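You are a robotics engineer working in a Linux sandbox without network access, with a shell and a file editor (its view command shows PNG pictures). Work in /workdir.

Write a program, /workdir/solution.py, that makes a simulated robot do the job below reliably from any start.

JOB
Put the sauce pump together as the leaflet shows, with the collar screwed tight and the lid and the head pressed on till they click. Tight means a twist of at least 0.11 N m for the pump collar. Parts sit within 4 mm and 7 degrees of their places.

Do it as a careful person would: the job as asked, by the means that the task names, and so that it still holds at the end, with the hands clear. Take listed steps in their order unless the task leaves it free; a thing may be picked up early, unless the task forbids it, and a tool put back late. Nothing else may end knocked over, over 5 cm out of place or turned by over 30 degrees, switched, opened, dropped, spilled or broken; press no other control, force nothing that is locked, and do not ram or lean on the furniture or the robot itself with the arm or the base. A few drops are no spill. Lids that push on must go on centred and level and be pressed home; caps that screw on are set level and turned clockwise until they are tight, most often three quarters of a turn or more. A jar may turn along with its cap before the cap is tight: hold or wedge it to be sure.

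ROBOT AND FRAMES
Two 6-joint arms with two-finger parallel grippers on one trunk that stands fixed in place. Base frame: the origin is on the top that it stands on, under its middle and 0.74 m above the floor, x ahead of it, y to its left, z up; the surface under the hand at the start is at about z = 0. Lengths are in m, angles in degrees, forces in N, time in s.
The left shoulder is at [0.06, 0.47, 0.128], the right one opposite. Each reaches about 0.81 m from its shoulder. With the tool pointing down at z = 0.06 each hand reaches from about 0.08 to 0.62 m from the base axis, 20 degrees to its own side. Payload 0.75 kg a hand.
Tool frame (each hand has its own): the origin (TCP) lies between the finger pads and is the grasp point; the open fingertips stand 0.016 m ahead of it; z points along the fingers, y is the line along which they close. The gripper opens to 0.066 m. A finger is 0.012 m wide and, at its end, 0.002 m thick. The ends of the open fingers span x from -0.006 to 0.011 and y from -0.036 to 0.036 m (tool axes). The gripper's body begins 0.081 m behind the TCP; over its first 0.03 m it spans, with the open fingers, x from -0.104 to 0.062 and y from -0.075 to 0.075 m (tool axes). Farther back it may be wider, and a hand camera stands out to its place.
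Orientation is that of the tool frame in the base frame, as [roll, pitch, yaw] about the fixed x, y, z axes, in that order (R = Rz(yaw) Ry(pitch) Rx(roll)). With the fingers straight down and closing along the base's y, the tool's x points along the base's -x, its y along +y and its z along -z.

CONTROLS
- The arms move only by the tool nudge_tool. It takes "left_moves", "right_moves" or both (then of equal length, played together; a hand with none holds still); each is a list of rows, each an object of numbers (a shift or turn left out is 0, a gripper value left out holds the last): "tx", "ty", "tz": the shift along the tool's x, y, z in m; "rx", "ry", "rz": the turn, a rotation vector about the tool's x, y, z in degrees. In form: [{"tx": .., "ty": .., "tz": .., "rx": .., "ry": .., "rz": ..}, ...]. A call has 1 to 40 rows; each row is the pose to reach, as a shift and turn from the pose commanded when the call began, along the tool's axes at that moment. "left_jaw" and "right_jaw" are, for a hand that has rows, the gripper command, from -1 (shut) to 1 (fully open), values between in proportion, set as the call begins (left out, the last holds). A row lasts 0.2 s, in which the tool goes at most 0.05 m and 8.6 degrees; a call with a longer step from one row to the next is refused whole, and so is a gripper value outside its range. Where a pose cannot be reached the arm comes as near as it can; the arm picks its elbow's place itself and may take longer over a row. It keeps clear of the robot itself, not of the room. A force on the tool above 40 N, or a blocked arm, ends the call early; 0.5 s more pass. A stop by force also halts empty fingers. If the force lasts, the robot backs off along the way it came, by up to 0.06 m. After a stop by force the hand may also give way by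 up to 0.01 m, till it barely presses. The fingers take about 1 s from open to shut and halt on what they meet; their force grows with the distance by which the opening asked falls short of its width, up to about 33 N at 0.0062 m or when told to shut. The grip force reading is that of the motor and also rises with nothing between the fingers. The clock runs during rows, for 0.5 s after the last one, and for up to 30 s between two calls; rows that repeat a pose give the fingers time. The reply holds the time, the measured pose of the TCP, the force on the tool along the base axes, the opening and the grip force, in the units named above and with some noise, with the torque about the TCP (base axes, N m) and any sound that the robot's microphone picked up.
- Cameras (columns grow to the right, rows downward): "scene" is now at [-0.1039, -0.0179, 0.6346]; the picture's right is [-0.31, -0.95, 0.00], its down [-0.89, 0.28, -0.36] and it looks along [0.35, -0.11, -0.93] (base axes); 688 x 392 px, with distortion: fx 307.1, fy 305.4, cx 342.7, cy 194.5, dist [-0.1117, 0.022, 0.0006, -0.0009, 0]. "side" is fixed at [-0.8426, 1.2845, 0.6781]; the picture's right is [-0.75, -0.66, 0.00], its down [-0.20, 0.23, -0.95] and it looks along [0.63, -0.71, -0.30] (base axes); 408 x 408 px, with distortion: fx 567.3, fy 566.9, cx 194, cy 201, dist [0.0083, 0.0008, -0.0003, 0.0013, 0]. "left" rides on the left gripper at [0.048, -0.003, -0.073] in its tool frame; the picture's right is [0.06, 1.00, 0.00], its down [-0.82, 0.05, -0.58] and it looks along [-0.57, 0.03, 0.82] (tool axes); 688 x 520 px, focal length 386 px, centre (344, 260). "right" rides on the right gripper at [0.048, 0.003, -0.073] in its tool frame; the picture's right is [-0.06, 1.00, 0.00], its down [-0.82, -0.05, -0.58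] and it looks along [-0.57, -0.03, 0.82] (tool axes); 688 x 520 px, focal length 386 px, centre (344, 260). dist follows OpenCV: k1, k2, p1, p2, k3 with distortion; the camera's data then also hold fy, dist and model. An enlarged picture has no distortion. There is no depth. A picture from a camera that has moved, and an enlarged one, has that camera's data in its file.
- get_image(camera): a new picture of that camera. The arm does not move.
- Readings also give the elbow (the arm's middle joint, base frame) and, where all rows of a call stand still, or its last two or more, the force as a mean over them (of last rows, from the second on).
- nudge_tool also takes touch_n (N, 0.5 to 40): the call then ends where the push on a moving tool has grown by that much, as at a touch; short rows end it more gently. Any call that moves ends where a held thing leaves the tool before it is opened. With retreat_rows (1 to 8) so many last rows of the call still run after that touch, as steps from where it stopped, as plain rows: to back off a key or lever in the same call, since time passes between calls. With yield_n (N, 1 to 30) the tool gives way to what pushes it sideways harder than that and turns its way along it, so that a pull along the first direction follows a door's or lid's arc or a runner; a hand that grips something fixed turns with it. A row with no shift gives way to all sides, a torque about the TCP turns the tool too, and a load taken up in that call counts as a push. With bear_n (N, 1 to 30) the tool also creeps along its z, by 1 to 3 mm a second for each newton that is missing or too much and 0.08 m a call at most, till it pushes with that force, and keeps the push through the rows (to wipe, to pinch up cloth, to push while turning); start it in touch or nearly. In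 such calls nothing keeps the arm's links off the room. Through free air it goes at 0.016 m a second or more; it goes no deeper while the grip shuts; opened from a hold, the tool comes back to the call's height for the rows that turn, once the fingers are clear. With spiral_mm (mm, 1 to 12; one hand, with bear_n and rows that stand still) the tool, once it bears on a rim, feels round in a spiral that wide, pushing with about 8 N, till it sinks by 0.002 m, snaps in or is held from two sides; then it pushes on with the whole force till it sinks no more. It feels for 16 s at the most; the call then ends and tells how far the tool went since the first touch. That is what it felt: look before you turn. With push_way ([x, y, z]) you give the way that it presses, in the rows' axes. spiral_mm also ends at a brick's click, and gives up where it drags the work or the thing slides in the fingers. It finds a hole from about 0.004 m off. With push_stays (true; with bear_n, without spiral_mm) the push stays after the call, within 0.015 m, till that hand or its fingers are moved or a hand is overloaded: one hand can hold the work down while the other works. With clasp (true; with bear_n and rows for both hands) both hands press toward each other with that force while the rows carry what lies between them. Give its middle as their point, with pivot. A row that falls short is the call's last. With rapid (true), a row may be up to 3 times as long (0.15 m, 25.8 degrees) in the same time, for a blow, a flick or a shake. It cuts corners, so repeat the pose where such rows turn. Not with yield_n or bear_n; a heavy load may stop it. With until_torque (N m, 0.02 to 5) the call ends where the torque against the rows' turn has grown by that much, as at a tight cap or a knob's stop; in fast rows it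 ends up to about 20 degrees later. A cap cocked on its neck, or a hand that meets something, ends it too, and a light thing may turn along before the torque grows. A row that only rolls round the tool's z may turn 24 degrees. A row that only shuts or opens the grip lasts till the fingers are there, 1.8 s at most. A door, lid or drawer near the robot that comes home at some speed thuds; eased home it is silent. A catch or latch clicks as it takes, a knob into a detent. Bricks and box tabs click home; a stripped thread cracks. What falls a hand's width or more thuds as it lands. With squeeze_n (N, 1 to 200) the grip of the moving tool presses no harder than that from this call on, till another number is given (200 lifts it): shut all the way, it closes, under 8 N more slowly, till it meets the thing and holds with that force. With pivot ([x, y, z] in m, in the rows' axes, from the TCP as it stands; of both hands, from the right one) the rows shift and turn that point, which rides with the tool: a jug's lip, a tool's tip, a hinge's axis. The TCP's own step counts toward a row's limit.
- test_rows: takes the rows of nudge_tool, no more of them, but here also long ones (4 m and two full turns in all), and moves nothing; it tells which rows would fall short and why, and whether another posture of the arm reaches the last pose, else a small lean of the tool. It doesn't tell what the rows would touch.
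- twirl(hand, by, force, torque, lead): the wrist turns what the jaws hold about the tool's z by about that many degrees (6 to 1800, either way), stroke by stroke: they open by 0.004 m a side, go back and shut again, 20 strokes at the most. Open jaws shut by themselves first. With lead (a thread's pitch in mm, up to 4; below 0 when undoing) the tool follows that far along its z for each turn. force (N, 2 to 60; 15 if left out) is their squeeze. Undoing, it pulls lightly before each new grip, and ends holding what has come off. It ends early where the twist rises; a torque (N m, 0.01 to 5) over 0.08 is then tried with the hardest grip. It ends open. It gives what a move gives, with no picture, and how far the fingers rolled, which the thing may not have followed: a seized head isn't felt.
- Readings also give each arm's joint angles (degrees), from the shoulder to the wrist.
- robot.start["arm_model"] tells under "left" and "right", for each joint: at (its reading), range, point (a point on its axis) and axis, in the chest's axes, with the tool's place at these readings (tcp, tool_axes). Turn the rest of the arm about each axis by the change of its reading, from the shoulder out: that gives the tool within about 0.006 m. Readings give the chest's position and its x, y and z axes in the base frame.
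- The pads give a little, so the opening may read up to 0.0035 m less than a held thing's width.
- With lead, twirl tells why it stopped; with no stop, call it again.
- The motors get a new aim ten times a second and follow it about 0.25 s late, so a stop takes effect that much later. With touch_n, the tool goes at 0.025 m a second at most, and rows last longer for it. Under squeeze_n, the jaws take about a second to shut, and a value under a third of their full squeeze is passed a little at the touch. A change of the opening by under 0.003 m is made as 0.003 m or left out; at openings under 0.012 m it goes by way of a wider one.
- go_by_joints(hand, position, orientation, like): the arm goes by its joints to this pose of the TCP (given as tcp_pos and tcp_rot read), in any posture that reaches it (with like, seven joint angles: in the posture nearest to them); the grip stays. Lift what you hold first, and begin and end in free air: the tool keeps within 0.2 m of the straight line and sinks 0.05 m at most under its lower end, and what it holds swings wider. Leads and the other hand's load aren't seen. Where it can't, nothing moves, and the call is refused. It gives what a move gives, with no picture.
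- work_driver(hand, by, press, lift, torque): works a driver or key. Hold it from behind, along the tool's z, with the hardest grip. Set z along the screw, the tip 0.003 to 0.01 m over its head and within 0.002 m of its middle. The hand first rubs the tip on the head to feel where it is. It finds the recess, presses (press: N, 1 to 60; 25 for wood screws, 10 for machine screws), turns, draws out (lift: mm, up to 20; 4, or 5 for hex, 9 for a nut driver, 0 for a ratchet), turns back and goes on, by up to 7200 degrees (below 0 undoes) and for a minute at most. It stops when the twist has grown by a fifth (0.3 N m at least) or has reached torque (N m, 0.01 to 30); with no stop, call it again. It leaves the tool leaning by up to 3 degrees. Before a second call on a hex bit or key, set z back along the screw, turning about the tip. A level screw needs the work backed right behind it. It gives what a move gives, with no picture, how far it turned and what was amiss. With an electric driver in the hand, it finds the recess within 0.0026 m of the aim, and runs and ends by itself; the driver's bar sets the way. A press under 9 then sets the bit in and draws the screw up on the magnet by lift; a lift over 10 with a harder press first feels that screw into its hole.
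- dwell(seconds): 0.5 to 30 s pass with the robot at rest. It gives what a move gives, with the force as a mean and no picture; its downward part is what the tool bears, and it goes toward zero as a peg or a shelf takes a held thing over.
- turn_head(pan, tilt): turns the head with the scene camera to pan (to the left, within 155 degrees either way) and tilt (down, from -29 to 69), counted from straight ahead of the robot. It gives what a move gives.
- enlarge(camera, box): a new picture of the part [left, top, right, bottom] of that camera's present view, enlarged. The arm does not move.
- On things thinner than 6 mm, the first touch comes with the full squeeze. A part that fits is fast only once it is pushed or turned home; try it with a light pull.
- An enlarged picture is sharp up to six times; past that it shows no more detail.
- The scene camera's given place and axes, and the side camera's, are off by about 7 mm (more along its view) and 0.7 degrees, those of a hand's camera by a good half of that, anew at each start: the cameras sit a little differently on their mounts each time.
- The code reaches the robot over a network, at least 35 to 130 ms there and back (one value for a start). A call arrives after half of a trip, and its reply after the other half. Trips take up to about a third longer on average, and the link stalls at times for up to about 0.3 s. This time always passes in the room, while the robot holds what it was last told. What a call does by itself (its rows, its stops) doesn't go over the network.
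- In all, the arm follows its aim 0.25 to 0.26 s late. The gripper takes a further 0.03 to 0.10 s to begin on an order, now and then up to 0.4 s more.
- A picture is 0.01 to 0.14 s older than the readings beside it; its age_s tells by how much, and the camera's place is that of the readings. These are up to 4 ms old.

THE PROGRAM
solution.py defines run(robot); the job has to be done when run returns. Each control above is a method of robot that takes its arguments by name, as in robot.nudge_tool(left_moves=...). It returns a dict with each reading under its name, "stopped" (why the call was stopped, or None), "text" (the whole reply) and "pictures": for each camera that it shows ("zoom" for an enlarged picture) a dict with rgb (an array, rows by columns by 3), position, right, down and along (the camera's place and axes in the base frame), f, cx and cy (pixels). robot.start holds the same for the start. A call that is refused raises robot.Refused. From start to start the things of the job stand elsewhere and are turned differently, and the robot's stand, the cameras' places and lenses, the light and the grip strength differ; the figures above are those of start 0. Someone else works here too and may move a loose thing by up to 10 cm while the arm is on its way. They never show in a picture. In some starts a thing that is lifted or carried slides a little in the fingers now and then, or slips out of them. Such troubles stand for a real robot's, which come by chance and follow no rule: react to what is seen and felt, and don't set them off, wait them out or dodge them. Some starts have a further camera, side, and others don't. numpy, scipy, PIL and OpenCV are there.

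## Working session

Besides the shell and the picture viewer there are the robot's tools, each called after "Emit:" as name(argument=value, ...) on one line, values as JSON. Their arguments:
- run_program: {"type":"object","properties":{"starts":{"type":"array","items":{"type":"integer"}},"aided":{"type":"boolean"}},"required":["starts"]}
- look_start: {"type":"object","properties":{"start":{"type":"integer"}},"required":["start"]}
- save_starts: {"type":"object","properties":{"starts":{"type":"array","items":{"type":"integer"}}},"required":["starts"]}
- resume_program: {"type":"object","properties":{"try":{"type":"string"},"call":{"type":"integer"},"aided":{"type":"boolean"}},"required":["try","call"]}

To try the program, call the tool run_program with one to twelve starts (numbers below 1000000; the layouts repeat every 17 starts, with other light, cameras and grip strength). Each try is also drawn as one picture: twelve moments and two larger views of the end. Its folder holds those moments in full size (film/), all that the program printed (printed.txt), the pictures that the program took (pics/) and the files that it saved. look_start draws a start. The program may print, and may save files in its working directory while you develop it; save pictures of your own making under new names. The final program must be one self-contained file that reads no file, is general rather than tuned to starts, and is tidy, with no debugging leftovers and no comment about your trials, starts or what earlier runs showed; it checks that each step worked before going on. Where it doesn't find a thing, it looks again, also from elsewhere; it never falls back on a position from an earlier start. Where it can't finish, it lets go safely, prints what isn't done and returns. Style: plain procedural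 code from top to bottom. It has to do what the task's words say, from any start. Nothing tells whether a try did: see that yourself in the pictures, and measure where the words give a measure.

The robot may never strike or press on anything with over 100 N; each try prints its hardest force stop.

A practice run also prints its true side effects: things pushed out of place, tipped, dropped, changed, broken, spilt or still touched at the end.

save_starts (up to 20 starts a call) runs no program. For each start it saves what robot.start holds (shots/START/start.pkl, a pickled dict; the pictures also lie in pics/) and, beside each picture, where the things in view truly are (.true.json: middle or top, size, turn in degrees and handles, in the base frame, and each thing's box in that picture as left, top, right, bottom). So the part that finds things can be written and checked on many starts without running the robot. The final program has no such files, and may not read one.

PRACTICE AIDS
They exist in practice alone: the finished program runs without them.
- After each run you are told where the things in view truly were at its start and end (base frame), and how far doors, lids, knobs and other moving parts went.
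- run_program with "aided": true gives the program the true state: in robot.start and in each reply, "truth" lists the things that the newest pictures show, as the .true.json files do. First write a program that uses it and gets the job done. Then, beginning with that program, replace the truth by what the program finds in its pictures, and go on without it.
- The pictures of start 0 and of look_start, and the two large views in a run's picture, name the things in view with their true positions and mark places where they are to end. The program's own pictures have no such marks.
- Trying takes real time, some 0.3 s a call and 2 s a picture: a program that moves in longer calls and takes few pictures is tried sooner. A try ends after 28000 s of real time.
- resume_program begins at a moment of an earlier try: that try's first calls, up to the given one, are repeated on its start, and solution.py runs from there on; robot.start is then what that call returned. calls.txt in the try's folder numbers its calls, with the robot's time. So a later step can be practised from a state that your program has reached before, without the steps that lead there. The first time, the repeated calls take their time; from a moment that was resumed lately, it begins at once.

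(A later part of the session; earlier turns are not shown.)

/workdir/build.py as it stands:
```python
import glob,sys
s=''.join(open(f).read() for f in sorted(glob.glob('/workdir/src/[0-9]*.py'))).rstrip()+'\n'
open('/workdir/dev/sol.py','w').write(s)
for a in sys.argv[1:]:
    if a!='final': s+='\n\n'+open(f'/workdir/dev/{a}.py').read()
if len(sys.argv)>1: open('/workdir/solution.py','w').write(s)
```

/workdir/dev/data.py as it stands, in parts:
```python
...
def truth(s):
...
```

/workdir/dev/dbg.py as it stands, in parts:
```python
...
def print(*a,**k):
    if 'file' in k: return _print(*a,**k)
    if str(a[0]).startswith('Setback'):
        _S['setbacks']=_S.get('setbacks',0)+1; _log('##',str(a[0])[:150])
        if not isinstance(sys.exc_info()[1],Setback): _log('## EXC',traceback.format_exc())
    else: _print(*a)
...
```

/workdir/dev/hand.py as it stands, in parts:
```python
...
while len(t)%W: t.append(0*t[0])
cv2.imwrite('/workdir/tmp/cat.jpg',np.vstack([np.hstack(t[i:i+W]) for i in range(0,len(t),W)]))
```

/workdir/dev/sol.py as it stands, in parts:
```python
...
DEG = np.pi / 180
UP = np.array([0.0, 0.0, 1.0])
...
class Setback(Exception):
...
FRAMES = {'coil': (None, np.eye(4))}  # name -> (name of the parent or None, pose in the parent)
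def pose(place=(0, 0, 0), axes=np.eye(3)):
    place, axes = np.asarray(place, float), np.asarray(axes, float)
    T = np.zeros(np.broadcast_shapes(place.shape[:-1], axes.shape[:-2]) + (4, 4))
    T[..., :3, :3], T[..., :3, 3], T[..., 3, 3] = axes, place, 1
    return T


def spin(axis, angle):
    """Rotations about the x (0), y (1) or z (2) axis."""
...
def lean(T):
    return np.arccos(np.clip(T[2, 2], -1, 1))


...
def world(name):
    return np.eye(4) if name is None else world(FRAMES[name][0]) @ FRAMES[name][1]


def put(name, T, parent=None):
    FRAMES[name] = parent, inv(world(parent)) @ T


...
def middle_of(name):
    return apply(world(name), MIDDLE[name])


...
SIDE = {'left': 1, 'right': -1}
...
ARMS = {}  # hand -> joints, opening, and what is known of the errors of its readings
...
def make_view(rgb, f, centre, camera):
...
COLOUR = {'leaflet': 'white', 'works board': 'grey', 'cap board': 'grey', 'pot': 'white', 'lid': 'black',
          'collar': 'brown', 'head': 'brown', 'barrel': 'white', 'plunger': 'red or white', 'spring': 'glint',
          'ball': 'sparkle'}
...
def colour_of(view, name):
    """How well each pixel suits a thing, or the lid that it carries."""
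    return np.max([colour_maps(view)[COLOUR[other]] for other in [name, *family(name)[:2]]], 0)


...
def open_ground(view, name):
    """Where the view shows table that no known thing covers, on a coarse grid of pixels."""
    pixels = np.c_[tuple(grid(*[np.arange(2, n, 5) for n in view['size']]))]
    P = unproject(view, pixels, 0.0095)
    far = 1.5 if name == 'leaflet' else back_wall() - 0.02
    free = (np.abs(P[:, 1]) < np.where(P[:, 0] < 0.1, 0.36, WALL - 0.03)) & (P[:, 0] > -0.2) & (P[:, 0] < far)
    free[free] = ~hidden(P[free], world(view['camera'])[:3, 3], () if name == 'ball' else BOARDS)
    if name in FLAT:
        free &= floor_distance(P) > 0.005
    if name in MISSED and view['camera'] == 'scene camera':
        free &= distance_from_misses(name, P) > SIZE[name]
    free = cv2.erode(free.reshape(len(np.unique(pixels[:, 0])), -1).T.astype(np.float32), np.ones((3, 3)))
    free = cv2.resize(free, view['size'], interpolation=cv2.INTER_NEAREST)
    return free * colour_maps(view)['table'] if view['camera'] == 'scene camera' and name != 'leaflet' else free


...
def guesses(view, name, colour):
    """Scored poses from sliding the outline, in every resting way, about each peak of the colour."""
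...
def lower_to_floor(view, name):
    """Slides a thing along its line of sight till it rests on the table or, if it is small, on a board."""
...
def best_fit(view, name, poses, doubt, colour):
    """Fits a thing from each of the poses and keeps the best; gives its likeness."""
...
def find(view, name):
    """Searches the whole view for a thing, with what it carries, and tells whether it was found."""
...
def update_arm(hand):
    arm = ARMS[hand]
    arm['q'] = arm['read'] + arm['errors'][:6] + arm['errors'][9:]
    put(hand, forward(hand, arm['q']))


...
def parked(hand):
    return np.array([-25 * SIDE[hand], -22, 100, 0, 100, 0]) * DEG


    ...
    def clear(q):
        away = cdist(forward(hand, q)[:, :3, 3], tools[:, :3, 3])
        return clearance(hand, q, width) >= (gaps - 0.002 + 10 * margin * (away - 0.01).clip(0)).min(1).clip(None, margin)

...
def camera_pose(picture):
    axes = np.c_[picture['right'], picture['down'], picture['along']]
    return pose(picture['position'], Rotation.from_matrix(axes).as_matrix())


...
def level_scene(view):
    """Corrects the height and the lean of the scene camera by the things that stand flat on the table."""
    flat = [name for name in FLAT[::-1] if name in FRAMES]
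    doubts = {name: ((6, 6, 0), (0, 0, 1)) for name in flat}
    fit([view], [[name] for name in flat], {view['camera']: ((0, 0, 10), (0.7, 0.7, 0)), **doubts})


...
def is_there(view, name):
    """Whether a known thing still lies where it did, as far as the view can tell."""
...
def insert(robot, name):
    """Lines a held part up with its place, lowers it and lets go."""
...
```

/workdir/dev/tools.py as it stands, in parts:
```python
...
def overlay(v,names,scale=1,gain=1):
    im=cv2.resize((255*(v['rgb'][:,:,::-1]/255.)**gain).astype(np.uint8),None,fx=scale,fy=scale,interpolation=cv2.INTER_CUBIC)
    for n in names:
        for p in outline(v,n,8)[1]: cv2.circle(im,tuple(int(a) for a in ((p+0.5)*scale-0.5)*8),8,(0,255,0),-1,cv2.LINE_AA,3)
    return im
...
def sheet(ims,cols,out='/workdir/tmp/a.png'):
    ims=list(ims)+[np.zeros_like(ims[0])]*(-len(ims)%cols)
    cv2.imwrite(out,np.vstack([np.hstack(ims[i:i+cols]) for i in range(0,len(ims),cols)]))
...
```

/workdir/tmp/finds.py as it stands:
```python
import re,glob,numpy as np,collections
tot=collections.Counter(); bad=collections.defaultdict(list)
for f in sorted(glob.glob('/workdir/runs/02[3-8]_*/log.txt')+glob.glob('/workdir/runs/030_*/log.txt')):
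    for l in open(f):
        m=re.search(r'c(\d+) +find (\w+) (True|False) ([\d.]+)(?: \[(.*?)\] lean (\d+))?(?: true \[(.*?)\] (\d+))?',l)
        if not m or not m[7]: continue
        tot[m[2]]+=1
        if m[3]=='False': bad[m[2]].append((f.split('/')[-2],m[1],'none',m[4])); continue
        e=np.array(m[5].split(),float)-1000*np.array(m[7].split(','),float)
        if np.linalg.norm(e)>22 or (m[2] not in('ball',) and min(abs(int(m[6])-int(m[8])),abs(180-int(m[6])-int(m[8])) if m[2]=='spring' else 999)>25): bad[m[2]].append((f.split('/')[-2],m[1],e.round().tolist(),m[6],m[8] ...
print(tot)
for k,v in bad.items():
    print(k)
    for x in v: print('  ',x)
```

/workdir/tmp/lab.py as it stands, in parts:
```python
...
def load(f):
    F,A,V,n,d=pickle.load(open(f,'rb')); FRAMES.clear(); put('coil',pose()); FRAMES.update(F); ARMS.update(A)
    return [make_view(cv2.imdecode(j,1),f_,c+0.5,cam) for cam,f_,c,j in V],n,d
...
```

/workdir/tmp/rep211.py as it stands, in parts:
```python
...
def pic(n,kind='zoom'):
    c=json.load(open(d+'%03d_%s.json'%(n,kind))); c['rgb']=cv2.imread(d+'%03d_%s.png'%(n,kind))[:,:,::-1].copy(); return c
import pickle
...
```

```bash
cd /workdir && cat src/50_motion.py src/55_paths.py; cat tmp/ov 2>/dev/null | head -5; ls tmp/ov | head; ls shots | tr '\n' ' '; nproc
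```

```text
# ---------------------------------------------------------------- moving the arms

SAG = np.array([0, -0.65, -0.55, 0, -0.1, 0]) * DEG  # the lead of the command that bears the arm's weight
PLAY = np.array([0.25, 0.48, 0.22, 0.04, 0.02, 0.04]) * DEG  # the further lead that overcomes a joint's friction
STIFFNESS = np.array([60.0, 265, 227, 15, 37, 10])  # N m per radian
SCATTER = 0.13 * DEG  # of a joint that is moved
BEARING = 12  # N: an upward force that the joints' friction does not account for
SLACK = 6 * DEG  # by which a joint may pass the range that is planned with

# The errors of an arm's readings: lasting ones of the joints, the shoulder's place, and ones that change with posture.
LASTING = np.r_[np.array([0.8, 1, 1, 2, 3, 3.5]) * DEG, np.full(3, 8 * MM)]
PASSING = np.array([0.25, 0.25, 0.3, 0.6, 0.6, 0.6]) * DEG
CLICKED = set()  # the parts that were held while a click was heard


def update_arm(hand):
    arm = ARMS[hand]
    arm['q'] = arm['read'] + arm['errors'][:6] + arm['errors'][9:]
    put(hand, forward(hand, arm['q']))


def note(reply):
    """Takes over the readings of a reply. What is known of an arm's passing errors fades as it moves."""
    for hand, arm in ARMS.items():
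        axes = Rotation.from_euler('xyz', reply[hand + '_tcp_rot'], degrees=True).as_matrix()
        read = inverse(hand, pose(reply[hand + '_tcp_pos'] + arm['errors'][6:9], axes))
        moved = read - arm.get('read', read)
        kept = np.r_[np.ones(9), np.full(6, np.exp(-norm(moved * [1, 1, 1, 0.5, 0.5, 0.03]) / 0.8))]
        arm['doubt'] = arm['doubt'] * np.outer(kept, kept) + np.diag(np.r_[LASTING, PASSING] ** 2 * (1 - kept ** 2))
        arm.update(read=read, errors=arm['errors'] * kept, lead=arm['lead'] - moved, width=reply[hand + '_width'])
        update_arm(hand)
    if any(word in reply['text'] for word in ('snap', 'click')):
        CLICKED.update(name for hand in SIDE for name in family(hand))
    return reply


def error_effect(hand):
    J = jacobian(hand, ARMS[hand]['q'])
    return np.c_[J, np.eye(6, 3), J]


def hand_doubt(hand):
    """How far the hand may be from where it is believed to be, as (mm, degrees)."""
    H = error_effect(hand)
    spread = np.sqrt(np.diag(H @ ARMS[hand]['doubt'] @ H.T))
    return np.hypot(spread[:3] / MM, 0.8), np.hypot(spread[3:] / DEG, 0.25)


def learn(hand):
    """Accounts for the pose in which a hand was seen by the errors of its readings."""
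    arm, H = ARMS[hand], error_effect(hand)
    doubt = arm['doubt'] + np.diag(np.r_[0 * LASTING, 0.5 * PASSING] ** 2)
    gain = doubt @ H.T @ inv(H @ doubt @ H.T + 1e-10 * np.eye(6))
    arm['errors'] = arm['errors'] + gain @ twist_between(forward(hand, arm['q']), world(hand))
    arm['doubt'] = doubt - gain @ H @ doubt
    update_arm(hand)


def along_path(hand, path, pace):
    """Joints along a path, one set for each row, easing in and out."""
    path = np.array(path)
    q = np.vstack([np.linspace(a, b, 20, endpoint=False) for a, b in zip(path, path[1:])] + [path[-1]])
    T = forward(hand, q)
    turn = Rotation.from_matrix(np.swapaxes(T[:-1, :3, :3], 1, 2) @ T[1:, :3, :3]).magnitude()
    rows = np.max([norm(np.diff(T[:, :3, 3], axis=0), axis=1) / pace, turn / (170 * DEG * pace),
                   np.abs(np.diff(q, axis=0)).max(1) / (230 * DEG * pace)], 0)
    done = np.r_[0, np.cumsum(rows + 1e-9)]
    count = int(done[-1]) + 4
    speed = np.minimum(np.minimum(np.arange(1, count + 1), np.arange(count, 0, -1)), 3)
    return np.array([np.interp(np.r_[0, np.cumsum(speed)] / speed.sum() * done[-1], done, column) for column in q.T]).T


def send(robot, hand, commands, **options):
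    """Plays commanded joints as rows. A stop is a setback, unless it was asked for."""
    arm = ARMS[hand]
    commands = np.vstack([arm['q'] + arm['lead'], commands]) - arm['q'] + arm['read']
    poses = forward(hand, commands)
    for first in range(0, len(poses) - 1, 40):
        steps = inv(poses[first]) @ poses[first + 1:first + 41]
        rows = np.c_[steps[:, :3, 3], Rotation.from_matrix(steps[:, :3, :3]).as_rotvec(degrees=True)]
        rows = [dict(zip(('tx', 'ty', 'tz', 'rx', 'ry', 'rz'), row)) for row in rows.tolist()]
        reply = note(robot.nudge_tool(**{hand + '_moves': rows}, **options))
        arm['lead'] = commands[first + len(rows)] - arm['read']
        if 'out of reach' in reply['text']:
            arm.update(lead=SAG, push=0 * SAG)
            raise Setback(f'the {hand} arm fell short of its aim')
        if reply['stopped']:
            arm.update(lead=0 * SAG, push=0 * SAG)
            if 'until_torque' not in options:
                raise Setback(f"the {hand} arm was stopped: {reply['stopped']}")
            break
    return reply


def drive(robot, hand, path, pace=0.033, push=0.0, free=True):
    """Moves along a path of joints, leading each by its friction and by a downward push in newtons.

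    A joint that is not to move is commanded to the middle of its play, where friction holds it. A move through
    free air ends with a known lead, which keeps the reckoning of the command from drifting.
    """
    arm = ARMS[hand]
    if joint_margin(path[-1]) < min(-SLACK, joint_margin(arm['q']) - DEG):
        raise Setback(f'the {hand} arm cannot reach its aim')
    q = along_path(hand, [arm['q'], *path], pace)
    way = np.sign(np.diff(q, axis=0).round(7))
    lead = SAG + np.where(way == 0, np.clip(arm['lead'] - arm['push'] - SAG, -0.3 * PLAY, 0.3 * PLAY), PLAY * way)
    bend = np.linspace(arm['push'], -push * jacobian(hand, q[-1])[2] / STIFFNESS, len(q))[1:]
    arm['push'] = bend[-1]
    reply = send(robot, hand, q[1:] + lead + bend)
    if free:
        moved = np.abs(arm['q'] - q[0]) / DEG
        trust = np.r_[moved[:3] > 0.12, np.where(moved[3:] > 3, 1, 0.35)]
        last_way = np.where(way[-1] == 0, np.sign(arm['q'] - q[0]), way[-1])
        arm['lead'] = arm['lead'] + trust * (SAG + PLAY * last_way - arm['lead'])
        arm['lead'][:3] = np.clip(arm['lead'], SAG - PLAY, SAG + PLAY)[:3]
    return reply


def straight(hand, tool):
    """Joints along the straight line from where the hand is to a pose, as far as the arm can follow it."""
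    twist = twist_between(world(hand), tool)
    shares = np.linspace(0, 1, 2 + int(norm(twist[:3]) / 0.01))[1:]
    q = inverse(hand, np.array([shifted(world(hand), share * twist) for share in shares]))
    sound = (joint_margin(q) > -SLACK) & (np.abs(np.diff(np.vstack([ARMS[hand]['q'], q]), axis=0)).max(1) < 0.6)
    return [ARMS[hand]['q'], *q[np.logical_and.accumulate(sound)]]


def miss(hand, tool, point):
    """The twist from the hand to a pose, taken at a point that rides with the tool."""
    return twist_between(world(hand) @ pose(point), tool @ pose(point))


def trim(hand, tool, point, weights):
    """The joints after a short move, and the miss to expect; big joints rest if their scatter would outweigh their help."""
    q, error = ARMS[hand]['q'], weights @ miss(hand, tool, point)
    J = jacobian(hand, q)
    J[:3] += np.cross(J[3:].T, world(hand)[:3, :3] @ point).T
    options = []
    for big in np.ndindex(2, 2, 2):
        A = weights @ J * np.r_[big, 1, 1, 1]
        step = np.linalg.lstsq(A, error, rcond=None)[0]
        options.append((q + step, np.hypot(norm(A @ step - error), 1.5 * SCATTER * norm(A[:, :3]))))
    return min(options, key=lambda option: option[1])


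def tolerances(along, across, lengthwise, turn):
    """Weights for a miss from how much of it is tolerable across and along a direction (mm), and in degrees."""
    weights = np.eye(6) / (turn * DEG)
    weights[:3, :3] = (np.eye(3) - np.outer(along, along)) / (across * MM) + np.outer(along, along) / (lengthwise * MM)
    return weights


def settle(robot, hand, tool, point, weights):
    """Moves straight to a pose and trims till a point that rides with the tool is in place, or the hand bears on something."""
    error = miss(hand, tool, point)
    if norm(error[:3]) > 0.008 or norm(error[3:]) > 2 * DEG:
        drive(robot, hand, straight(hand, tool), 0.012)
    for _ in range(8):
        q, expected = trim(hand, tool, point, weights)
        if norm(weights @ miss(hand, tool, point)) < np.hypot(expected, 0.9):
            break
        if drive(robot, hand, [q], 0.006)[hand + '_ft_force'][2] > BEARING and miss(hand, tool, point)[2] < 0:
            break


def roll(robot, hand, degrees, step, **options):
    """Turns the last joint alone, clockwise as the hand sees it, by so many degrees a row."""
    angles = np.linspace(0, degrees * DEG, 2 + int(abs(degrees) / step))[1:, None]
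    return send(robot, hand, ARMS[hand]['q'] + ARMS[hand]['lead'] + angles * np.eye(6)[5], **options)


def set_jaws(robot, hand, width, **options):
    command = ARMS[hand]['q'] + ARMS[hand]['lead']
    return send(robot, hand, [command] * 2, **{hand + '_jaw': float(min(2 * width / FULL_WIDTH - 1, 1))}, **options)


# ---------------------------------------------------------------- keeping clear

AMPLE = 0.05  # wider gaps all count alike
SPARE = np.r_[np.zeros(FINGER_COUNT), np.full(len(PALM), 4 * MM), np.full(10, 12 * MM)]


def parked(hand):
    return np.array([-25 * SIDE[hand], -22, 100, 0, 100, 0]) * DEG


def clearance(hand, q, width, skip=()):
    """For each set of joints, the least gap between the arm, with what it holds, and all else."""
    centres, radii = arm_spheres(hand, q, width)
    radii = radii + SPARE
    for name in set(family(hand)) - set(skip):
        load = apply(forward(hand, q) @ inv(world(hand)) @ world(name), SKIN[name])
        centres, radii = np.concatenate([centres, load], 1), np.r_[radii, np.zeros(len(SKIN[name]))]
    P, radii = centres.reshape(-1, 3), np.tile(radii, len(q))
    distance = np.min([WALL - np.abs(P[:, 1]), back_wall() - P[:, 0], floor_distance(P) + 1.5 * MM], 0)
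    for name in present([*skip, *family(hand)]):
        near = np.nonzero(norm(P - middle_of(name), axis=1) < SIZE[name] + radii + AMPLE)[0]
        distance[near] = np.minimum(distance[near], thing_distance(name, apply(inv(world(name)), P[near])))
    if OTHER[hand] not in skip:
        others, sizes = arm_now(OTHER[hand])
        near = np.nonzero(box_distance(np.array([others.min(0), others.max(0)]), P) < radii + 2 * AMPLE)[0]
        distance[near] = np.minimum(distance[near], (cdist(P[near], others) - sizes - SPARE).min(1))
    return (distance - radii).reshape(len(q), -1).min(1).clip(None, AMPLE)


def find_path(hand, goal, margin):
    """A path of joints that keeps a margin, which may narrow toward its ends. Edges are checked only when needed."""
    width, ends = ARMS[hand]['width'], np.array([ARMS[hand]['q'], goal])
    tools, gaps = forward(hand, ends), clearance(hand, ends, width)

    def clear(q):
        away = cdist(forward(hand, q)[:, :3, 3], tools[:, :3, 3])
        return clearance(hand, q, width) >= (gaps - 0.002 + 10 * margin * (away - 0.01).clip(0)).min(1).clip(None, margin)

    near = np.repeat(tools, 60, 0)
    near[:, :3, 3] += RNG.uniform(0, 0.15, (120, 1)) * UP - RNG.uniform(0, 0.08, (120, 1)) * near[:, :3, 2]
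    mixed = RNG.dirichlet(np.full(3, 0.5), 300) @ [*ends, parked(hand)] + RNG.normal(size=(300, 6)) * 15 * DEG
    nodes = np.vstack([inverse(hand, near), mixed, parked(hand)])
    nodes = nodes[joint_margin(nodes) > 0]
    nodes = np.vstack([ends, nodes[clear(nodes)]])
    lengths = cdist(*[nodes * [1, 1, 0.8, 0.3, 0.4, 0.2]] * 2) + 0.05
    checked, tolls = set(), np.zeros(len(nodes))
    for _ in range(400):
        total, before = dijkstra(lengths + tolls + tolls[:, None], indices=1, return_predecessors=True)
        if np.isinf(total[0]):
            break
        route = [0]
        while route[-1] != 1:
            route.append(before[route[-1]])
        for a, b in set(zip(route, route[1:])) - checked:
            if not clear(np.linspace(nodes[a], nodes[b], 3 + int(lengths[a, b] / 0.025))).all():
                lengths[a, b] = lengths[b, a] = np.inf
                tolls[[a, b]] += 0.06 * (np.array([a, b]) > 1)
                break
            checked.add((a, b))
        else:
            return nodes[route[1:]]
    return None


def travel(robot, hand, goal):
    if np.abs(goal - ARMS[hand]['q']).max() < 1.5 * DEG:
        return
    for margin in (0.045, 0.032, 0.02, 0.02, 0.02, 0.02):
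        path = find_path(hand, goal, margin)
        if path is not None:
            drive(robot, hand, path)
            return
    raise Setback(f'there is no clear way for the {hand} arm')


def strain(hand, tools):
    """How awkward each run of poses (second last axis) is for the arm: infinite if it cannot make it. With the joints."""
    q = inverse(hand, tools)
    margin = joint_margin(q).min(-1)
    able = (margin > 2 * DEG) & (np.ptp(q, axis=-2).max(-1) < 50 * DEG)
    cost = 0.06 / (np.abs(margin) + 0.03) + 0.12 * np.abs(q[..., 0, 3]) + 0.04 * np.abs(q[..., 0, 5])
    return np.where(able, cost, np.inf), q


def crowding(hand, q, widths, skip=()):
    """How tight each run of joints is for the arm: infinite if it touches something."""
    gap = np.zeros(len(q))
    for width in np.unique(widths):
        same = np.broadcast_to(widths == width, len(q))
        gap[same] = clearance(hand, q[same].reshape(-1, 6), width, skip).reshape(same.sum(), -1).min(1)
    return np.where(gap > 1.5 * MM, 2.5 * MM / (np.abs(gap) + 1e-6), np.inf)


00_0.png
00_1.png
00_2.png
00_3.png
00_4.png
00_5.png
00_6.png
01_0.png
02_0.png
03_0.png
0 1 10 11 12 13 14 15 16 17 18 19 2 20 21 22 23 24 25 26 27 28 29 3 30 31 32 33 4 5 6 7 8 9 2
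```

```bash
cd /workdir && cat tmp/lab.py; cat runs/032_start411/pics/008_zoom.json; cat runs/032_start411/pics/002_scene.json; ls runs | tr '\n' ' ' | tail -c 2500
```

```text
import sys; sys.path.insert(0,'/workdir/dev')
from tools import *
import pickle,glob,re
def load(f):
    F,A,V,n,d=pickle.load(open(f,'rb')); FRAMES.clear(); put('coil',pose()); FRAMES.update(F); ARMS.update(A)
    return [make_view(cv2.imdecode(j,1),f_,c+0.5,cam) for cam,f_,c,j in V],n,d
if __name__=='__main__':
  ims=[]
  for run,yaw in (('016_start1',126),('016_start5',33),('016_start13',-94)):
    row=[]
    for o in (1,2):
        V,n,d=load(f'/workdir/runs/{run}/o{o:03d}.pkl'); observe(V,n,d); v=V[0]
        az,z=np.meshgrid((np.arange(360)-180+yaw-90)*DEG,np.arange(118,16,-1.0)*MM)
        P=np.stack([0.048*np.cos(az),0.048*np.sin(az),z],-1).reshape(-1,3)+world('pot')[:3,3]
        px=project(v,P).reshape(*az.shape,2).astype(np.float32); im=cv2.remap(v['rgb'],px,None,cv2.INTER_LINEAR)
        eye=world(v['camera'])[:3,3]; face=(np.stack([np.cos(az),np.sin(az),0*az],-1).reshape(-1,3)*unit(eye-P)).sum(1).reshape(az.shape)>0.1
        im[~face]=0; im[:8,180]=(0,255,0); row.append(cv2.resize(im[:,:,::-1],None,fx=2,fy=2))
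    ims.append(np.hstack(row))
  cv2.imwrite('/workdir/tmp/a.png',np.vstack(ims))
{"position": [-0.0918, -0.0001, 0.6422], "right": [-0.0015, -1.0, 0.0], "down": [-0.8825, 0.0013, -0.4703], "along": [0.4703, -0.0007, -0.8825], "f": 835.2, "cx": 819.8, "cy": 405.4, "age_s": 0.125}{"position": [-0.0918, -0.0001, 0.6422], "right": [-0.0016, -1.0, 0.0], "down": [-0.8825, 0.0014, -0.4703], "along": [0.4703, -0.0007, -0.8825], "f": 315.5, "cx": 342.7, "cy": 194.5, "fy": 313.7, "dist": [-0.1117, 0.022, 0.0006, -0.0009, 0], "model": "radial", "age_s": 0.102}002_start0 003_start0 003_start13 004_start13 005_start1 006_start1 006_start18 008_start0 008_start1 008_start10 008_start11 008_start2 008_start3 008_start4 008_start5 008_start6 008_start7 008_start8 008_start9 009_start10 009_start12 009_start13 009_start14 009_start15 009_start16 009_start7 010_start1 010_start5 011_start1 011_start13 011_start5 012_start1 012_start5 013_start1 014_start34 014_start36 014_start37 014_start38 014_start40 014_start41 014_start42 014_start43 014_start48 015_start1 015_start13 015_start5 016_start1 016_start13 016_start5 017_start13 018_start13 019_start1 019_start13 019_start5 019_start9 020_start0 020_start10 020_start11 020_start14 020_start2 020_start3 020_start4 020_start7 021_start0 021_start11 021_start12 021_start14 021_start15 021_start16 021_start2 021_start3 021_start4 021_start6 021_start7 021_start8 022_start18 022_start22 022_start26 022_start27 023_start30 023_start35 023_start39 023_start43 024_start52 024_start55 024_start56 024_start57 025_start102 025_start103 025_start104 025_start105 025_start106 025_start107 025_start108 025_start109 025_start110 025_start111 025_start112 025_start113 026_start114 026_start115 026_start116 026_start117 026_start118 026_start119 026_start123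 026_start126 026_start133 026_start134 026_start139 026_start152 027_start165 027_start169 027_start170 027_start171 027_start172 027_start174 027_start176 027_start178 027_start179 027_start180 027_start181 027_start184 028_start310 028_start327 028_start344 029_start204 029_start205 029_start206 029_start207 029_start208 029_start209 029_start210 029_start211 029_start212 029_start213 029_start214 029_start215 030_start204 030_start207 030_start211 030_start228 031_start216 031_start217 031_start218 031_start219 031_start220 031_start221 031_start223 031_start224 031_start229 031_start231 031_start235 031_start245 032_start408 032_start409 032_start410 032_start411 032_start412 032_start413 032_start414 032_start415 032_start416 032_start417 032_start418 032_start419 
```

```bash
cd /workdir && cat dev/tools.py; cat > tmp/hs.py <<'E'
import sys; sys.path.insert(0,'/workdir/dev')
import os; os.environ['OMP_NUM_THREADS']='1'
from tools import *
import sol, json, glob, pickle, copy
cv2.setNumThreads(1)
def pic(d,n,kind='zoom'):
    c=json.load(open(d+'%03d_%s.json'%(n,kind))); c['rgb']=cv2.imread(d+'%03d_%s.png'%(n,kind))[:,:,::-1].copy(); return c
def over(d,first):
    f, centre, whole = 850, np.array([850, 420]), np.zeros((1020, 1700, 3), np.uint8)
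    for n in range(first,first+9):
        tile=pic(d,n); scale = f / tile['f']
        warp = np.c_[scale * np.eye(2), centre - scale * np.array([tile['cx'], tile['cy']]) + (scale - 1) / 2]
        cv2.warpAffine(tile['rgb'], warp, whole.shape[1::-1], whole, borderMode=cv2.BORDER_TRANSPARENT)
    return make_view(whole, f, centre, 'scene camera')
def setup(run):
    d=f'/workdir/runs/{run}/pics/'
    FRAMES.clear(); put('coil',pose()); put('pole', pose(axes=spin(1, -11 * DEG)))
    for hand in SIDE:
        put(hand + ' base', pose((0.06, 0.47 * SIDE[hand], 0)))
        ARMS[hand] = dict(errors=np.zeros(15), read=parked(hand), width=0.066); update_arm(hand)
    first=min(int(os.path.basename(f)[:3]) for f in glob.glob(d+'*_zoom.json') if len(os.path.basename(f).split('_')[0])==3)
    put('scene camera',camera_pose(pic(d,first)))
    v=over(d,first)
    cache=f'/workdir/tmp/hs_{run}.pkl'
    if os.path.exists(cache): FRAMES.update(pickle.load(open(cache,'rb')))
    else:
        for name in list(COLOUR)[:6]:
            find(v,name)
            if name=='pot': level_scene(v)
        pickle.dump(dict(FRAMES),open(cache,'wb'))
    return v
if __name__=='__main__':
  for run in sys.argv[1:]:
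    v=setup(run); colour=colour_of(v,'head'); put('head',pose(-UP)); colour=colour*open_ground(v,'head')
    G=guesses(v,'head',colour)
    out=[]
    for T in G[:14]:
        s=best_fit(v,'head',[T],(3,6),colour); out.append('%.0f>%.0f:%.2f'%(lean(T)/DEG,lean(world('head'))/DEG,s))
    print(run,' '.join(out),flush=True)
E
python3 build.py; python3 tmp/hs.py 032_start411 032_start408 032_start418 032_start419 029_start207 029_start204
```

```text
import sys; sys.path[:0]=['/workdir/dev','/workdir/tmp']
import sol as S; from sol import *; from data import *; from mont import mont
np.set_printoptions(precision=2,suppress=True,linewidth=170)
NAME={'sauce pot':'pot','pot lid':'lid','pump barrel':'barrel','valve ball':'ball','pump spring':'spring','pump plunger':'plunger','pump collar':'collar','pump head':'head','sauce pump works board':'works board','sauce pump cap board':'cap board','sauce pump leaflet':'leaflet'}
def cam_pose(p): return pose(p['position'],Rotation.from_matrix(np.c_[p['right'],p['down'],p['along']]).as_matrix())
def overlay(v,names,scale=1,gain=1):
    im=cv2.resize((255*(v['rgb'][:,:,::-1]/255.)**gain).astype(np.uint8),None,fx=scale,fy=scale,interpolation=cv2.INTER_CUBIC)
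    for n in names:
        for p in outline(v,n,8)[1]: cv2.circle(im,tuple(int(a) for a in ((p+0.5)*scale-0.5)*8),8,(0,255,0),-1,cv2.LINE_AA,3)
    return im
def stitch(T):
    f=900; W,H=1500,1200; M=np.zeros((H,W,3),np.uint8)
    for p in T:
        k=f/p['f']; A=np.array([[k,0,750-k*p['cx']+(k-1)/2],[0,k,560-k*p['cy']+(k-1)/2]])
        cv2.warpAffine(p['rgb'],A,(W,H),M,borderMode=cv2.BORDER_TRANSPARENT)
    return make_view(M,f,(750,560),'scene camera')
def read_pose(r,h): return pose(r[h+'_tcp_pos'],Rotation.from_euler('xyz',r[h+'_tcp_rot'],degrees=True).as_matrix())
def fixed():
    put('pole',pose((0,0,0),spin(1,-11*DEG)))
    for h in SIDE: put(h+' base',pose((0.06,0.47*SIDE[h],0)))
def plot(series,W=420,H=300,lines=False,title=''):
    im=np.full((H,W,3),255,np.uint8); X=np.concatenate([s[0] for s in series]); Y=np.concatenate([s[1] for s in series])
    x0,x1,y0,y1=np.nanmin(X),np.nanmax(X)+1e-9,np.nanmin(Y),np.nanmax(Y)+1e-9
    px=lambda x,y:(int(40+(x-x0)/(x1-x0)*(W-50)),int(H-20-(y-y0)/(y1-y0)*(H-40)))
    cv2.line(im,px(x0,0),px(x1,0),(200,200,200)); cv2.line(im,px(0,y0),px(0,y1),(200,200,200))
    for (x,y),c in zip(series,[(200,0,0),(0,0,220),(0,150,0),(0,140,220),(160,0,160),(0,0,0)]*4):
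        P=[px(a,b) for a,b in zip(x,y) if np.isfinite(a+b)]
        for p in P: cv2.circle(im,p,2,c,-1)
        if lines: cv2.polylines(im,[np.array(P)],False,c)
    for t,p in (('%.2f'%y1,(0,22)),('%.2f'%y0,(0,H-20)),('%.2f'%x0,(40,H-4)),('%.2f'%x1,(W-50,H-4)),(title,(W//2-40,12))): cv2.putText(im,t,p,0,0.4,(0,0,0))
    return im
def sheet(ims,cols,out='/workdir/tmp/a.png'):
    ims=list(ims)+[np.zeros_like(ims[0])]*(-len(ims)%cols)
    cv2.imwrite(out,np.vstack([np.hstack(ims[i:i+cols]) for i in range(0,len(ims),cols)]))
def arms0():
    for hand in SIDE: ARMS[hand]=dict(errors=np.zeros(15),doubt=np.diag(np.r_[LASTING,PASSING]**2),lead=SAG.copy())
032_start411 180>179:0.71 0>4:0.38 90>92:0.45 180>179:0.52 0>1:0.39 0>9:0.37 90>83:0.49 90>96:0.34 90>92:0.26 90>91:0.30 180>179:0.71 90>88:0.31 180>179:0.40 0>1:0.30Traceback (most recent call last):
  File "/workdir/tmp/hs.py", line 34, in <module>
    v=setup(run); colour=colour_of(v,'head'); put('head',pose(-UP)); colour=colour*open_ground(v,'head')
  File "/workdir/tmp/hs.py", line 23, in setup
    v=over(d,first)
  File "/workdir/tmp/hs.py", line 11, in over
    tile=pic(d,n); scale = f / tile['f']
  File "/workdir/tmp/hs.py", line 7, in pic
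    c=json.load(open(d+'%03d_%s.json'%(n,kind))); c['rgb']=cv2.imread(d+'%03d_%s.png'%(n,kind))[:,:,::-1].copy(); return c
                ~~~~^^^^^^^^^^^^^^^^^^^^^^^^^^^
FileNotFoundError: [Errno 2] No such file or directory: '/workdir/runs/032_start408/pics/009_zoom.json'
```

```bash
cd /workdir && cat > tmp/hs2.py <<'E'
from hs import *
run='032_start411'; d=f'/workdir/runs/{run}/pics/'
v=setup(run)
firsts=[]
for f in sorted(glob.glob(d+'*_zoom.json')):
    c=json.load(open(f))
    if abs(c['cx']-819.8)<1 and abs(c['cy']-405.4)<1: firsts.append(int(os.path.basename(f).split('_')[0]))
print(firsts)
ims=[]
for n in firsts:
    try: v=over(d,n)
    except Exception: print('missing',n); continue
    there='head' in FRAMES and is_there(v,'head')
    if not there:
        FRAMES.pop('head',None); ok=find(v,'head')
    print(n,there,middle_of('head')*1000,lean(world('head'))/DEG,flush=True)
    ims.append(overlay(v,['head'],1,0.8)[300:640,250:680]); cv2.putText(ims[-1],str(n),(4,14),0,0.5,(0,255,255))
sheet(ims,4,'/workdir/tmp/cat.jpg')
E
cd tmp && python3 hs2.py
```

```text
[8, 25, 95, 171, 221, 281, 335, 393, 521, 591]
8 False [142.31 327.15  15.67] 179.21514455591313
25 True [142.33 327.14  15.69] 179.2449304248989
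95 True [142.35 327.13  15.69] 179.32196715601424
171 True [142.32 327.13  15.7 ] 179.36641818720634
221 True [142.31 327.13  15.71] 179.35826810309064
281 True [142.33 327.12  15.71] 179.36251795891647
335 True [142.32 327.12  15.71] 179.40475955196428
393 True [142.3  327.08  15.71] 179.47806528333192
521 True [142.33 327.12  15.68] 179.50235820538654
591 False [ 85.41 318.27  16.43] 178.31262780809936
```

View /workdir/tmp/cat.jpg

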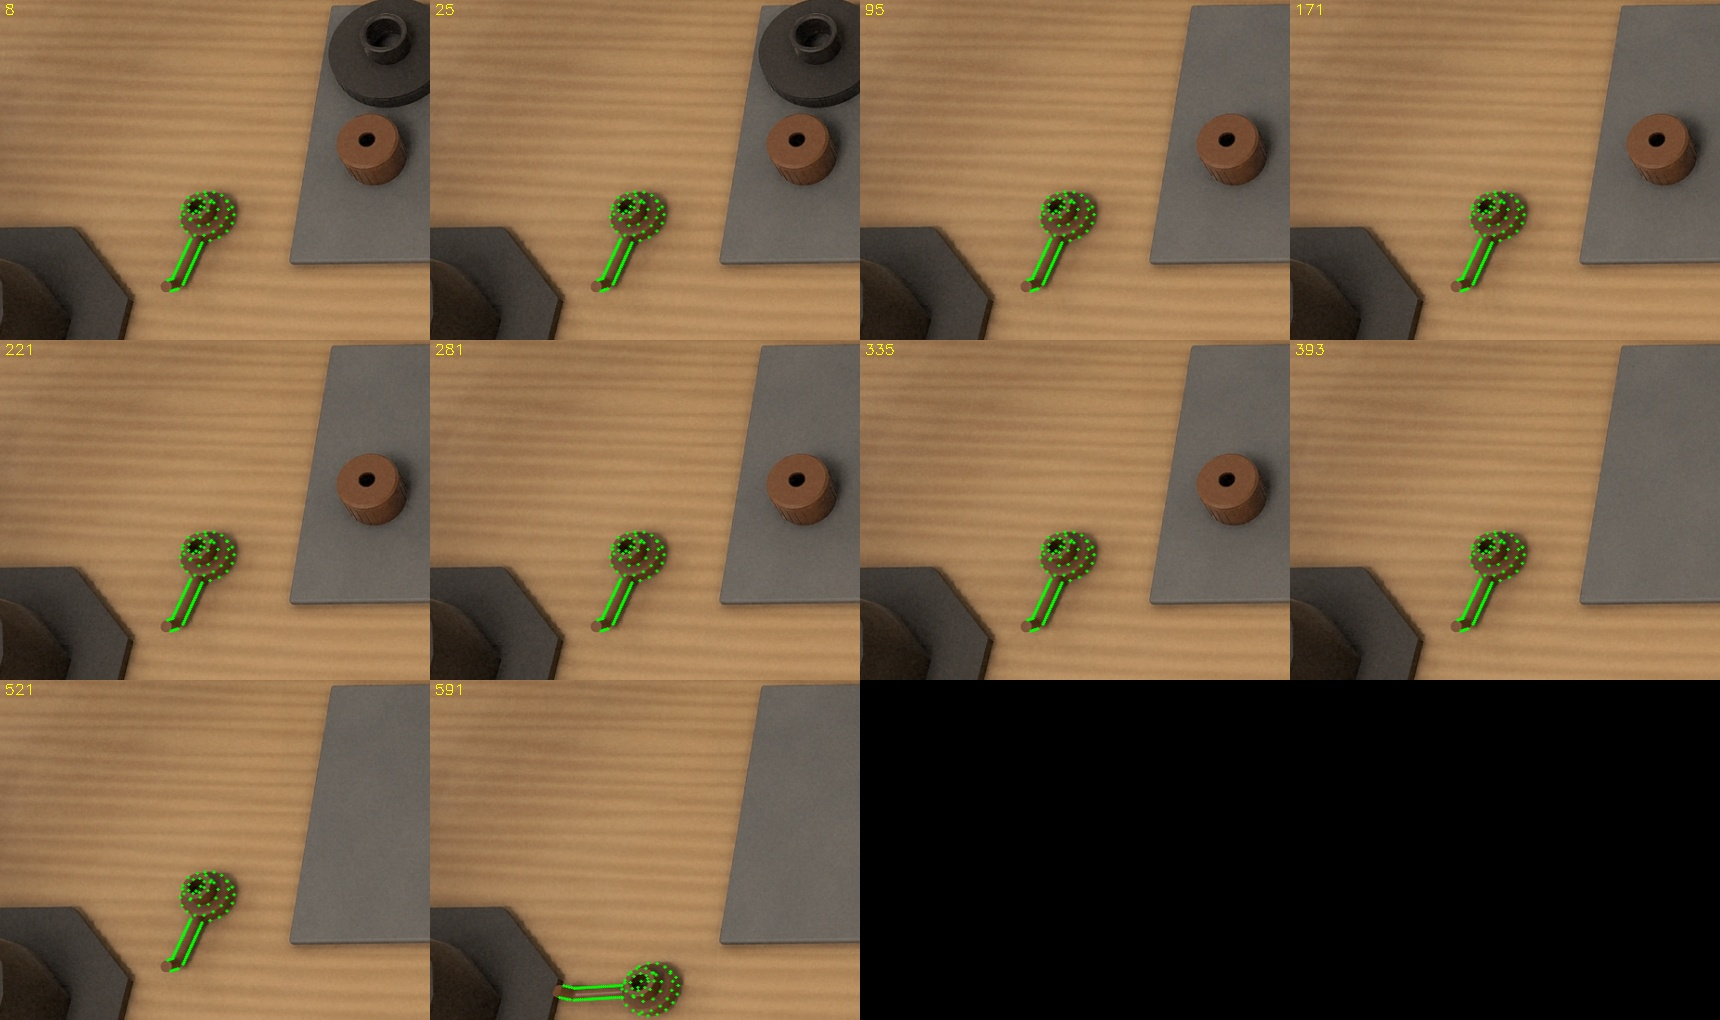

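```bash
cd /workdir && sed -i "s#glob.glob('/workdir/runs/030_\*/log.txt')#glob.glob('/workdir/runs/03[01]_*/log.txt')#" tmp/finds.py && python3 tmp/finds.py | cut -c1-150 | head -60; cat > tmp/hs3.py <<'E'
from hs import *
run='032_start411'; d=f'/workdir/runs/{run}/pics/'
v=setup(run); base=dict(FRAMES)
for k in range(16):
    FRAMES.clear(); FRAMES.update(base)
    if k>7:
        for name in list(COLOUR)[:6]: del FRAMES[name]
        put('scene camera',camera_pose(pic(d,8)))
        for name in list(COLOUR)[:6]:
            find(v,name)
            if name=='pot': level_scene(v)
    colour=colour_of(v,'head'); put('head',pose(-UP)); colour=colour*open_ground(v,'head')
    G=guesses(v,'head',colour); out=[]
    for T in G[:6]:
        s=best_fit(v,'head',[T],(3,6),colour); out.append('%.0f>%.0f:%.2f'%(lean(T)/DEG,lean(world('head'))/DEG,s))
    print(k,' '.join(out),flush=True)
E
cd tmp; python3 hs3.py
```

```text
Counter({'pot': 167, 'ball': 109, 'spring': 70, 'lid': 67, 'head': 66, 'barrel': 66, 'plunger': 65, 'collar': 64})
ball
   ('023_start35', '187', 'none', '0.10')
   ('023_start35', '189', [-396.0, 263.0, -9.0], '0', '1', '0.39')
   ('023_start43', '15', [58.0, 54.0, 8.0], '0', '0', '0.32')
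   ('024_start52', '171', 'none', '0.08')
   ('024_start52', '173', 'none', '0.14')
   ('024_start52', '176', 'none', '0.00')
   ('024_start52', '179', 'none', '0.12')
   ('024_start52', '182', 'none', '0.16')
   ('024_start55', '156', 'none', '0.06')
   ('024_start55', '158', 'none', '0.03')
   ('024_start56', '159', 'none', '0.08')
   ('024_start57', '180', 'none', '0.04')
   ('025_start102', '15', 'none', '0.09')
   ('025_start102', '30', 'none', '0.06')
   ('025_start102', '76', 'none', '0.05')
   ('025_start102', '155', 'none', '0.05')
   ('025_start102', '157', 'none', '0.13')
   ('025_start102', '160', 'none', '0.31')
   ('026_start119', '15', 'none', '0.06')
   ('026_start119', '30', 'none', '0.07')
   ('026_start119', '84', 'none', '0.06')
   ('026_start119', '155', 'none', '0.04')
   ('026_start119', '157', 'none', '0.00')
   ('027_start170', '15', 'none', '0.09')
   ('027_start170', '30', 'none', '0.08')
   ('027_start170', '89', 'none', '0.05')
   ('027_start170', '156', 'none', '0.05')
   ('027_start170', '158', 'none', '0.09')
   ('030_start204', '15', 'none', '0.10')
   ('030_start204', '30', 'none', '0.09')
   ('030_start204', '80', 'none', '0.04')
   ('030_start204', '148', 'none', '0.05')
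   ('030_start204', '150', 'none', '0.15')
   ('030_start204', '153', 'none', '0.05')
   ('030_start204', '156', 'none', '0.11')
   ('030_start204', '159', 'none', '0.02')
   ('030_start204', '162', 'none', '0.13')
   ('031_start221', '30', 'none', '0.07')
   ('031_start221', '87', 'none', '0.04')
   ('031_start221', '152', 'none', '0.04')
   ('031_start221', '154', 'none', '0.11')
pot
   ('023_start35', '250', 'none', '0.11')
   ('023_start35', '252', 'none', '0.00')
   ('023_start35', '254', [-15.0, -19.0, 2.0], '0', '0', '0.47')
   ('023_start35', '297', 'none', '0.11')
   ('023_start35', '300', 'none', '0.12')
   ('023_start35', '303', 'none', '0.00')
   ('023_start35', '306', 'none', '0.03')
   ('023_start35', '408', 'none', '0.10')
   ('023_start35', '411', 'none', '0.03')
   ('023_start35', '413', 'none', '0.00')
   ('023_start35', '416', 'none', '0.04')
   ('023_start35', '418', 'none', '0.02')
   ('023_start35', '421', 'none', '0.04')
   ('023_start35', '423', 'none', '0.09')
   ('023_start35', '426', 'none', '0.00')
   ('023_start35', '437', 'none', '0.09')
0 180>179:0.71 0>4:0.39 90>92:0.46 180>180:0.51 0>1:0.39 0>10:0.37
1 180>179:0.71 0>4:0.39 90>92:0.47 180>179:0.51 0>1:0.39 0>4:0.38
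2 180>179:0.71 0>4:0.39 90>92:0.46 180>179:0.51 0>1:0.39 0>10:0.37
3 180>179:0.71 0>4:0.39 90>92:0.47 180>179:0.51 0>1:0.39 0>7:0.53
4 180>179:0.71 0>4:0.39 90>91:0.46 180>179:0.51 0>1:0.38 0>10:0.37
5 180>179:0.71 0>4:0.39 90>92:0.47 180>179:0.51 0>1:0.39 0>10:0.37
6 180>179:0.71 0>4:0.39 90>92:0.47 180>180:0.51 0>4:0.37 0>10:0.37
7 180>179:0.71 0>4:0.38 90>92:0.46 180>179:0.52 0>1:0.39 0>10:0.37
8 180>179:0.71 0>4:0.38 90>91:0.47 180>179:0.51 0>1:0.38 0>4:0.37
9 180>179:0.51 0>4:0.38 90>92:0.45 180>180:0.51 0>1:0.39 0>10:0.37
10 180>179:0.71 0>4:0.39 90>92:0.47 180>179:0.51 0>1:0.39 0>4:0.38
11 180>179:0.71 0>4:0.38 90>92:0.47 180>180:0.52 0>1:0.39 0>10:0.37
12 180>179:0.71 0>5:0.38 90>92:0.47 180>179:0.51 0>1:0.39 0>10:0.37
13 180>179:0.71 0>4:0.39 90>92:0.46 180>179:0.51 0>1:0.38 0>4:0.38
14 180>179:0.71 0>4:0.39 90>92:0.47 180>179:0.52 0>1:0.38 0>10:0.37
15 180>179:0.71 0>4:0.39 90>92:0.46 180>179:0.51 0>1:0.39 0>10:0.37
```

```bash
cd /workdir && ls shots/3; python3 -c "
import json;t=json.load(open('shots/3/pics/000_scene.true.json')) if __import__('os').path.exists('shots/3/pics/000_scene.true.json') else None;print(str(t)[:900])"; cat dev/data.py
```

```text
pics
start.pkl
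{'time_s': 0.0, 'things': [{'name': 'sauce pot', 'centre': [0.202, -0.04, 0.059], 'size': [0.124, 0.124, 0.118], 'yaw': -59.0, 'tilt': 0, 'foot_top_z': [0.0, 0.118], 'box': [377, 177, 450, 261]}, {'name': 'pump barrel', 'centre': [0.323, -0.07, 0.016], 'size': [0.039, 0.039, 0.13], 'yaw': 179.0, 'tilt': 88, 'foot_top_z': [-0.011, 0.044], 'box': [401, 163, 468, 189]}, {'name': 'valve ball', 'centre': [0.258, -0.201, 0.015], 'size': [0.013, 0.013, 0.013], 'yaw': 40.0, 'tilt': 0, 'foot_top_z': [0.008, 0.021], 'box': [494, 216, 501, 224]}, {'name': 'pump spring', 'centre': [0.081, -0.273, 0.01], 'size': [0.021, 0.021, 0.075], 'yaw': -90.0, 'tilt': 90, 'foot_top_z': [-0.004, 0.023], 'box': [524, 298, 538, 344]}, {'name': 'pump plunger', 'centre': [0.19, -0.27, 0.058], 'size': [0.021, 0.021, 0.1], 'yaw': -90.0, 'tilt': 0, 'foot_top_z': [0.008, 0.108], 'box': [528, 238, 560, 265]}, {'name': 'po
import json,glob,pickle,numpy as np,cv2
def pic(f):
    p=json.load(open(f+'.json')); p['rgb']=cv2.imread(f+'.png')[:,:,::-1].copy(); return p
def rundir(s): return sorted(glob.glob(f'/workdir/runs/00[89]_start{s}'))[-1]
def tiles(s): return [pic(f[:-4]) for f in sorted(glob.glob(rundir(s)+'/pics/*zoom.png'))[:6]]
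def truth(s):
    d={}
    for k in (s%17,s%17+17):
      for f in sorted(glob.glob(f'/workdir/shots/{k}/pics/*.true.json')):
        for t in json.load(open(f))['things']: d[t['name']]=t
    if s%17==7: d['sauce pump cap board']=dict(centre=[0.155,0.17,0.009],tilt=0,yaw=-90); d['sauce pump leaflet']=dict(centre=[0.401,-0.036,0.133],tilt=0,yaw=-90)
    if s%17==10: d['sauce pump leaflet']=dict(centre=[0.5,-0.0,0.133],tilt=0,yaw=-90)
    if s%17==10: d['valve ball']=dict(centre=[0.253,-0.276,0.015],tilt=0,yaw=0)
    return d
```

```bash
cd /workdir && cat > tmp/hs4.py <<'E'
from hs import *
import data,time
INV={v:k for k,v in NAME.items()}
runs=[r.split('/')[-1] for r in sorted(glob.glob('/workdir/runs/02[5-9]_*')+glob.glob('/workdir/runs/03[0-9]_*'))]
part=int(sys.argv[1]); res=[]
def right(name,tr):
    l=lean(world(name))/DEG; t=tr['tilt']
    ok=abs(l-t)<25 or name=='ball' or (name=='spring' and abs(180-l-t)<25)
    return ok and norm(middle_of(name)-tr['centre'])<0.03
for run in runs[part::2]:
    s=int(run.split('start')[1])
    try: v=setup(run)
    except Exception as e: continue
    TR=data.truth(s)
    for name in ('lid','collar','head','barrel','plunger'):
        if INV[name] not in TR: continue
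        tr=TR[INV[name]]
        FRAMES.pop(name,None)
        colour=colour_of(v,name); put(name,pose(-UP)); colour=colour*open_ground(v,name)
        rows=[]
        for T in guesses(v,name,colour)[:8]:
            a=best_fit(v,name,[T],(3,6),colour); ra=right(name,tr); A=world(name)
            lower_to_floor(v,name); b=best_fit(v,name,[world(name)],((1,1,0.3),3),colour); rb=right(name,tr); B=world(name)
            c=best_fit(v,name,[B],((3,3,0.3),6),colour); rc=right(name,tr)
            rows.append((a,ra,b,rb,c,rc,B))
        put(name,max(rows,key=lambda r:r[2])[-1])
        res.append((run,name,np.array([r[:-1] for r in rows],float)))
    pickle.dump(res,open(f'/workdir/tmp/hs4_{part}.pkl','wb'))
E
cd tmp; (timeout 560 python3 hs4.py 0 & timeout 560 python3 hs4.py 1; wait); cat > hs5.py <<'E'
import pickle,numpy as np
R=pickle.load(open('hs4_0.pkl','rb'))+pickle.load(open('hs4_1.pkl','rb'))
for name in ('lid','collar','head','barrel','plunger'):
    print(name,sum(r[1]==name for r in R))
    for lab,k in (('first',0),('rested',2),('again',4)):
        m=[(r[2][:6][r[2][:6,k+1]>0,k].max(initial=0)-r[2][:6][r[2][:6,k+1]==0,k].max(initial=0),r[0][4:]) for r in R if r[1]==name]
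        m.sort(); print('  ',lab,'median %.2f'%np.median([x[0] for x in m]),['%.2f %s'%x for x in m[:5]])
E
python3 hs5.py
```

```text
lid 48
   first median 0.35 ['0.29 start165', '0.32 start223', '0.32 start220', '0.32 start118', '0.32 start209']
   rested median 0.35 ['0.29 start165', '0.29 start117', '0.29 start413', '0.30 start216', '0.30 start209']
   again median 0.35 ['0.29 start165', '0.29 start413', '0.30 start216', '0.31 start209', '0.31 start223']
collar 48
   first median 0.66 ['0.05 start327', '0.08 start106', '0.11 start310', '0.13 start212', '0.21 start229']
   rested median 0.65 ['0.03 start327', '0.07 start106', '0.12 start212', '0.13 start310', '0.20 start229']
   again median 0.65 ['0.01 start106', '0.04 start327', '0.05 start310', '0.08 start212', '0.19 start416']
head 48
   first median 0.21 ['0.03 start180', '0.05 start181', '0.06 start119', '0.06 start224', '0.09 start102']
   rested median 0.21 ['0.03 start180', '0.06 start181', '0.07 start224', '0.07 start119', '0.10 start102']
   again median 0.21 ['0.02 start102', '0.03 start180', '0.04 start411', '0.05 start224', '0.07 start119']
barrel 48
   first median 0.36 ['0.25 start152', '0.26 start210', '0.26 start229', '0.26 start220', '0.27 start113']
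   rested median 0.36 ['0.25 start110', '0.25 start229', '0.25 start152', '0.25 start210', '0.26 start220']
   again median 0.34 ['0.20 start310', '0.24 start412', '0.25 start110', '0.25 start212', '0.25 start229']
plunger 48
   first median 0.35 ['0.22 start152', '0.23 start169', '0.24 start171', '0.24 start118', '0.24 start107']
   rested median 0.35 ['0.22 start220', '0.22 start169', '0.23 start171', '0.24 start118', '0.24 start152']
   again median 0.31 ['0.20 start220', '0.21 start171', '0.22 start169', '0.23 start152', '0.24 start118']
```

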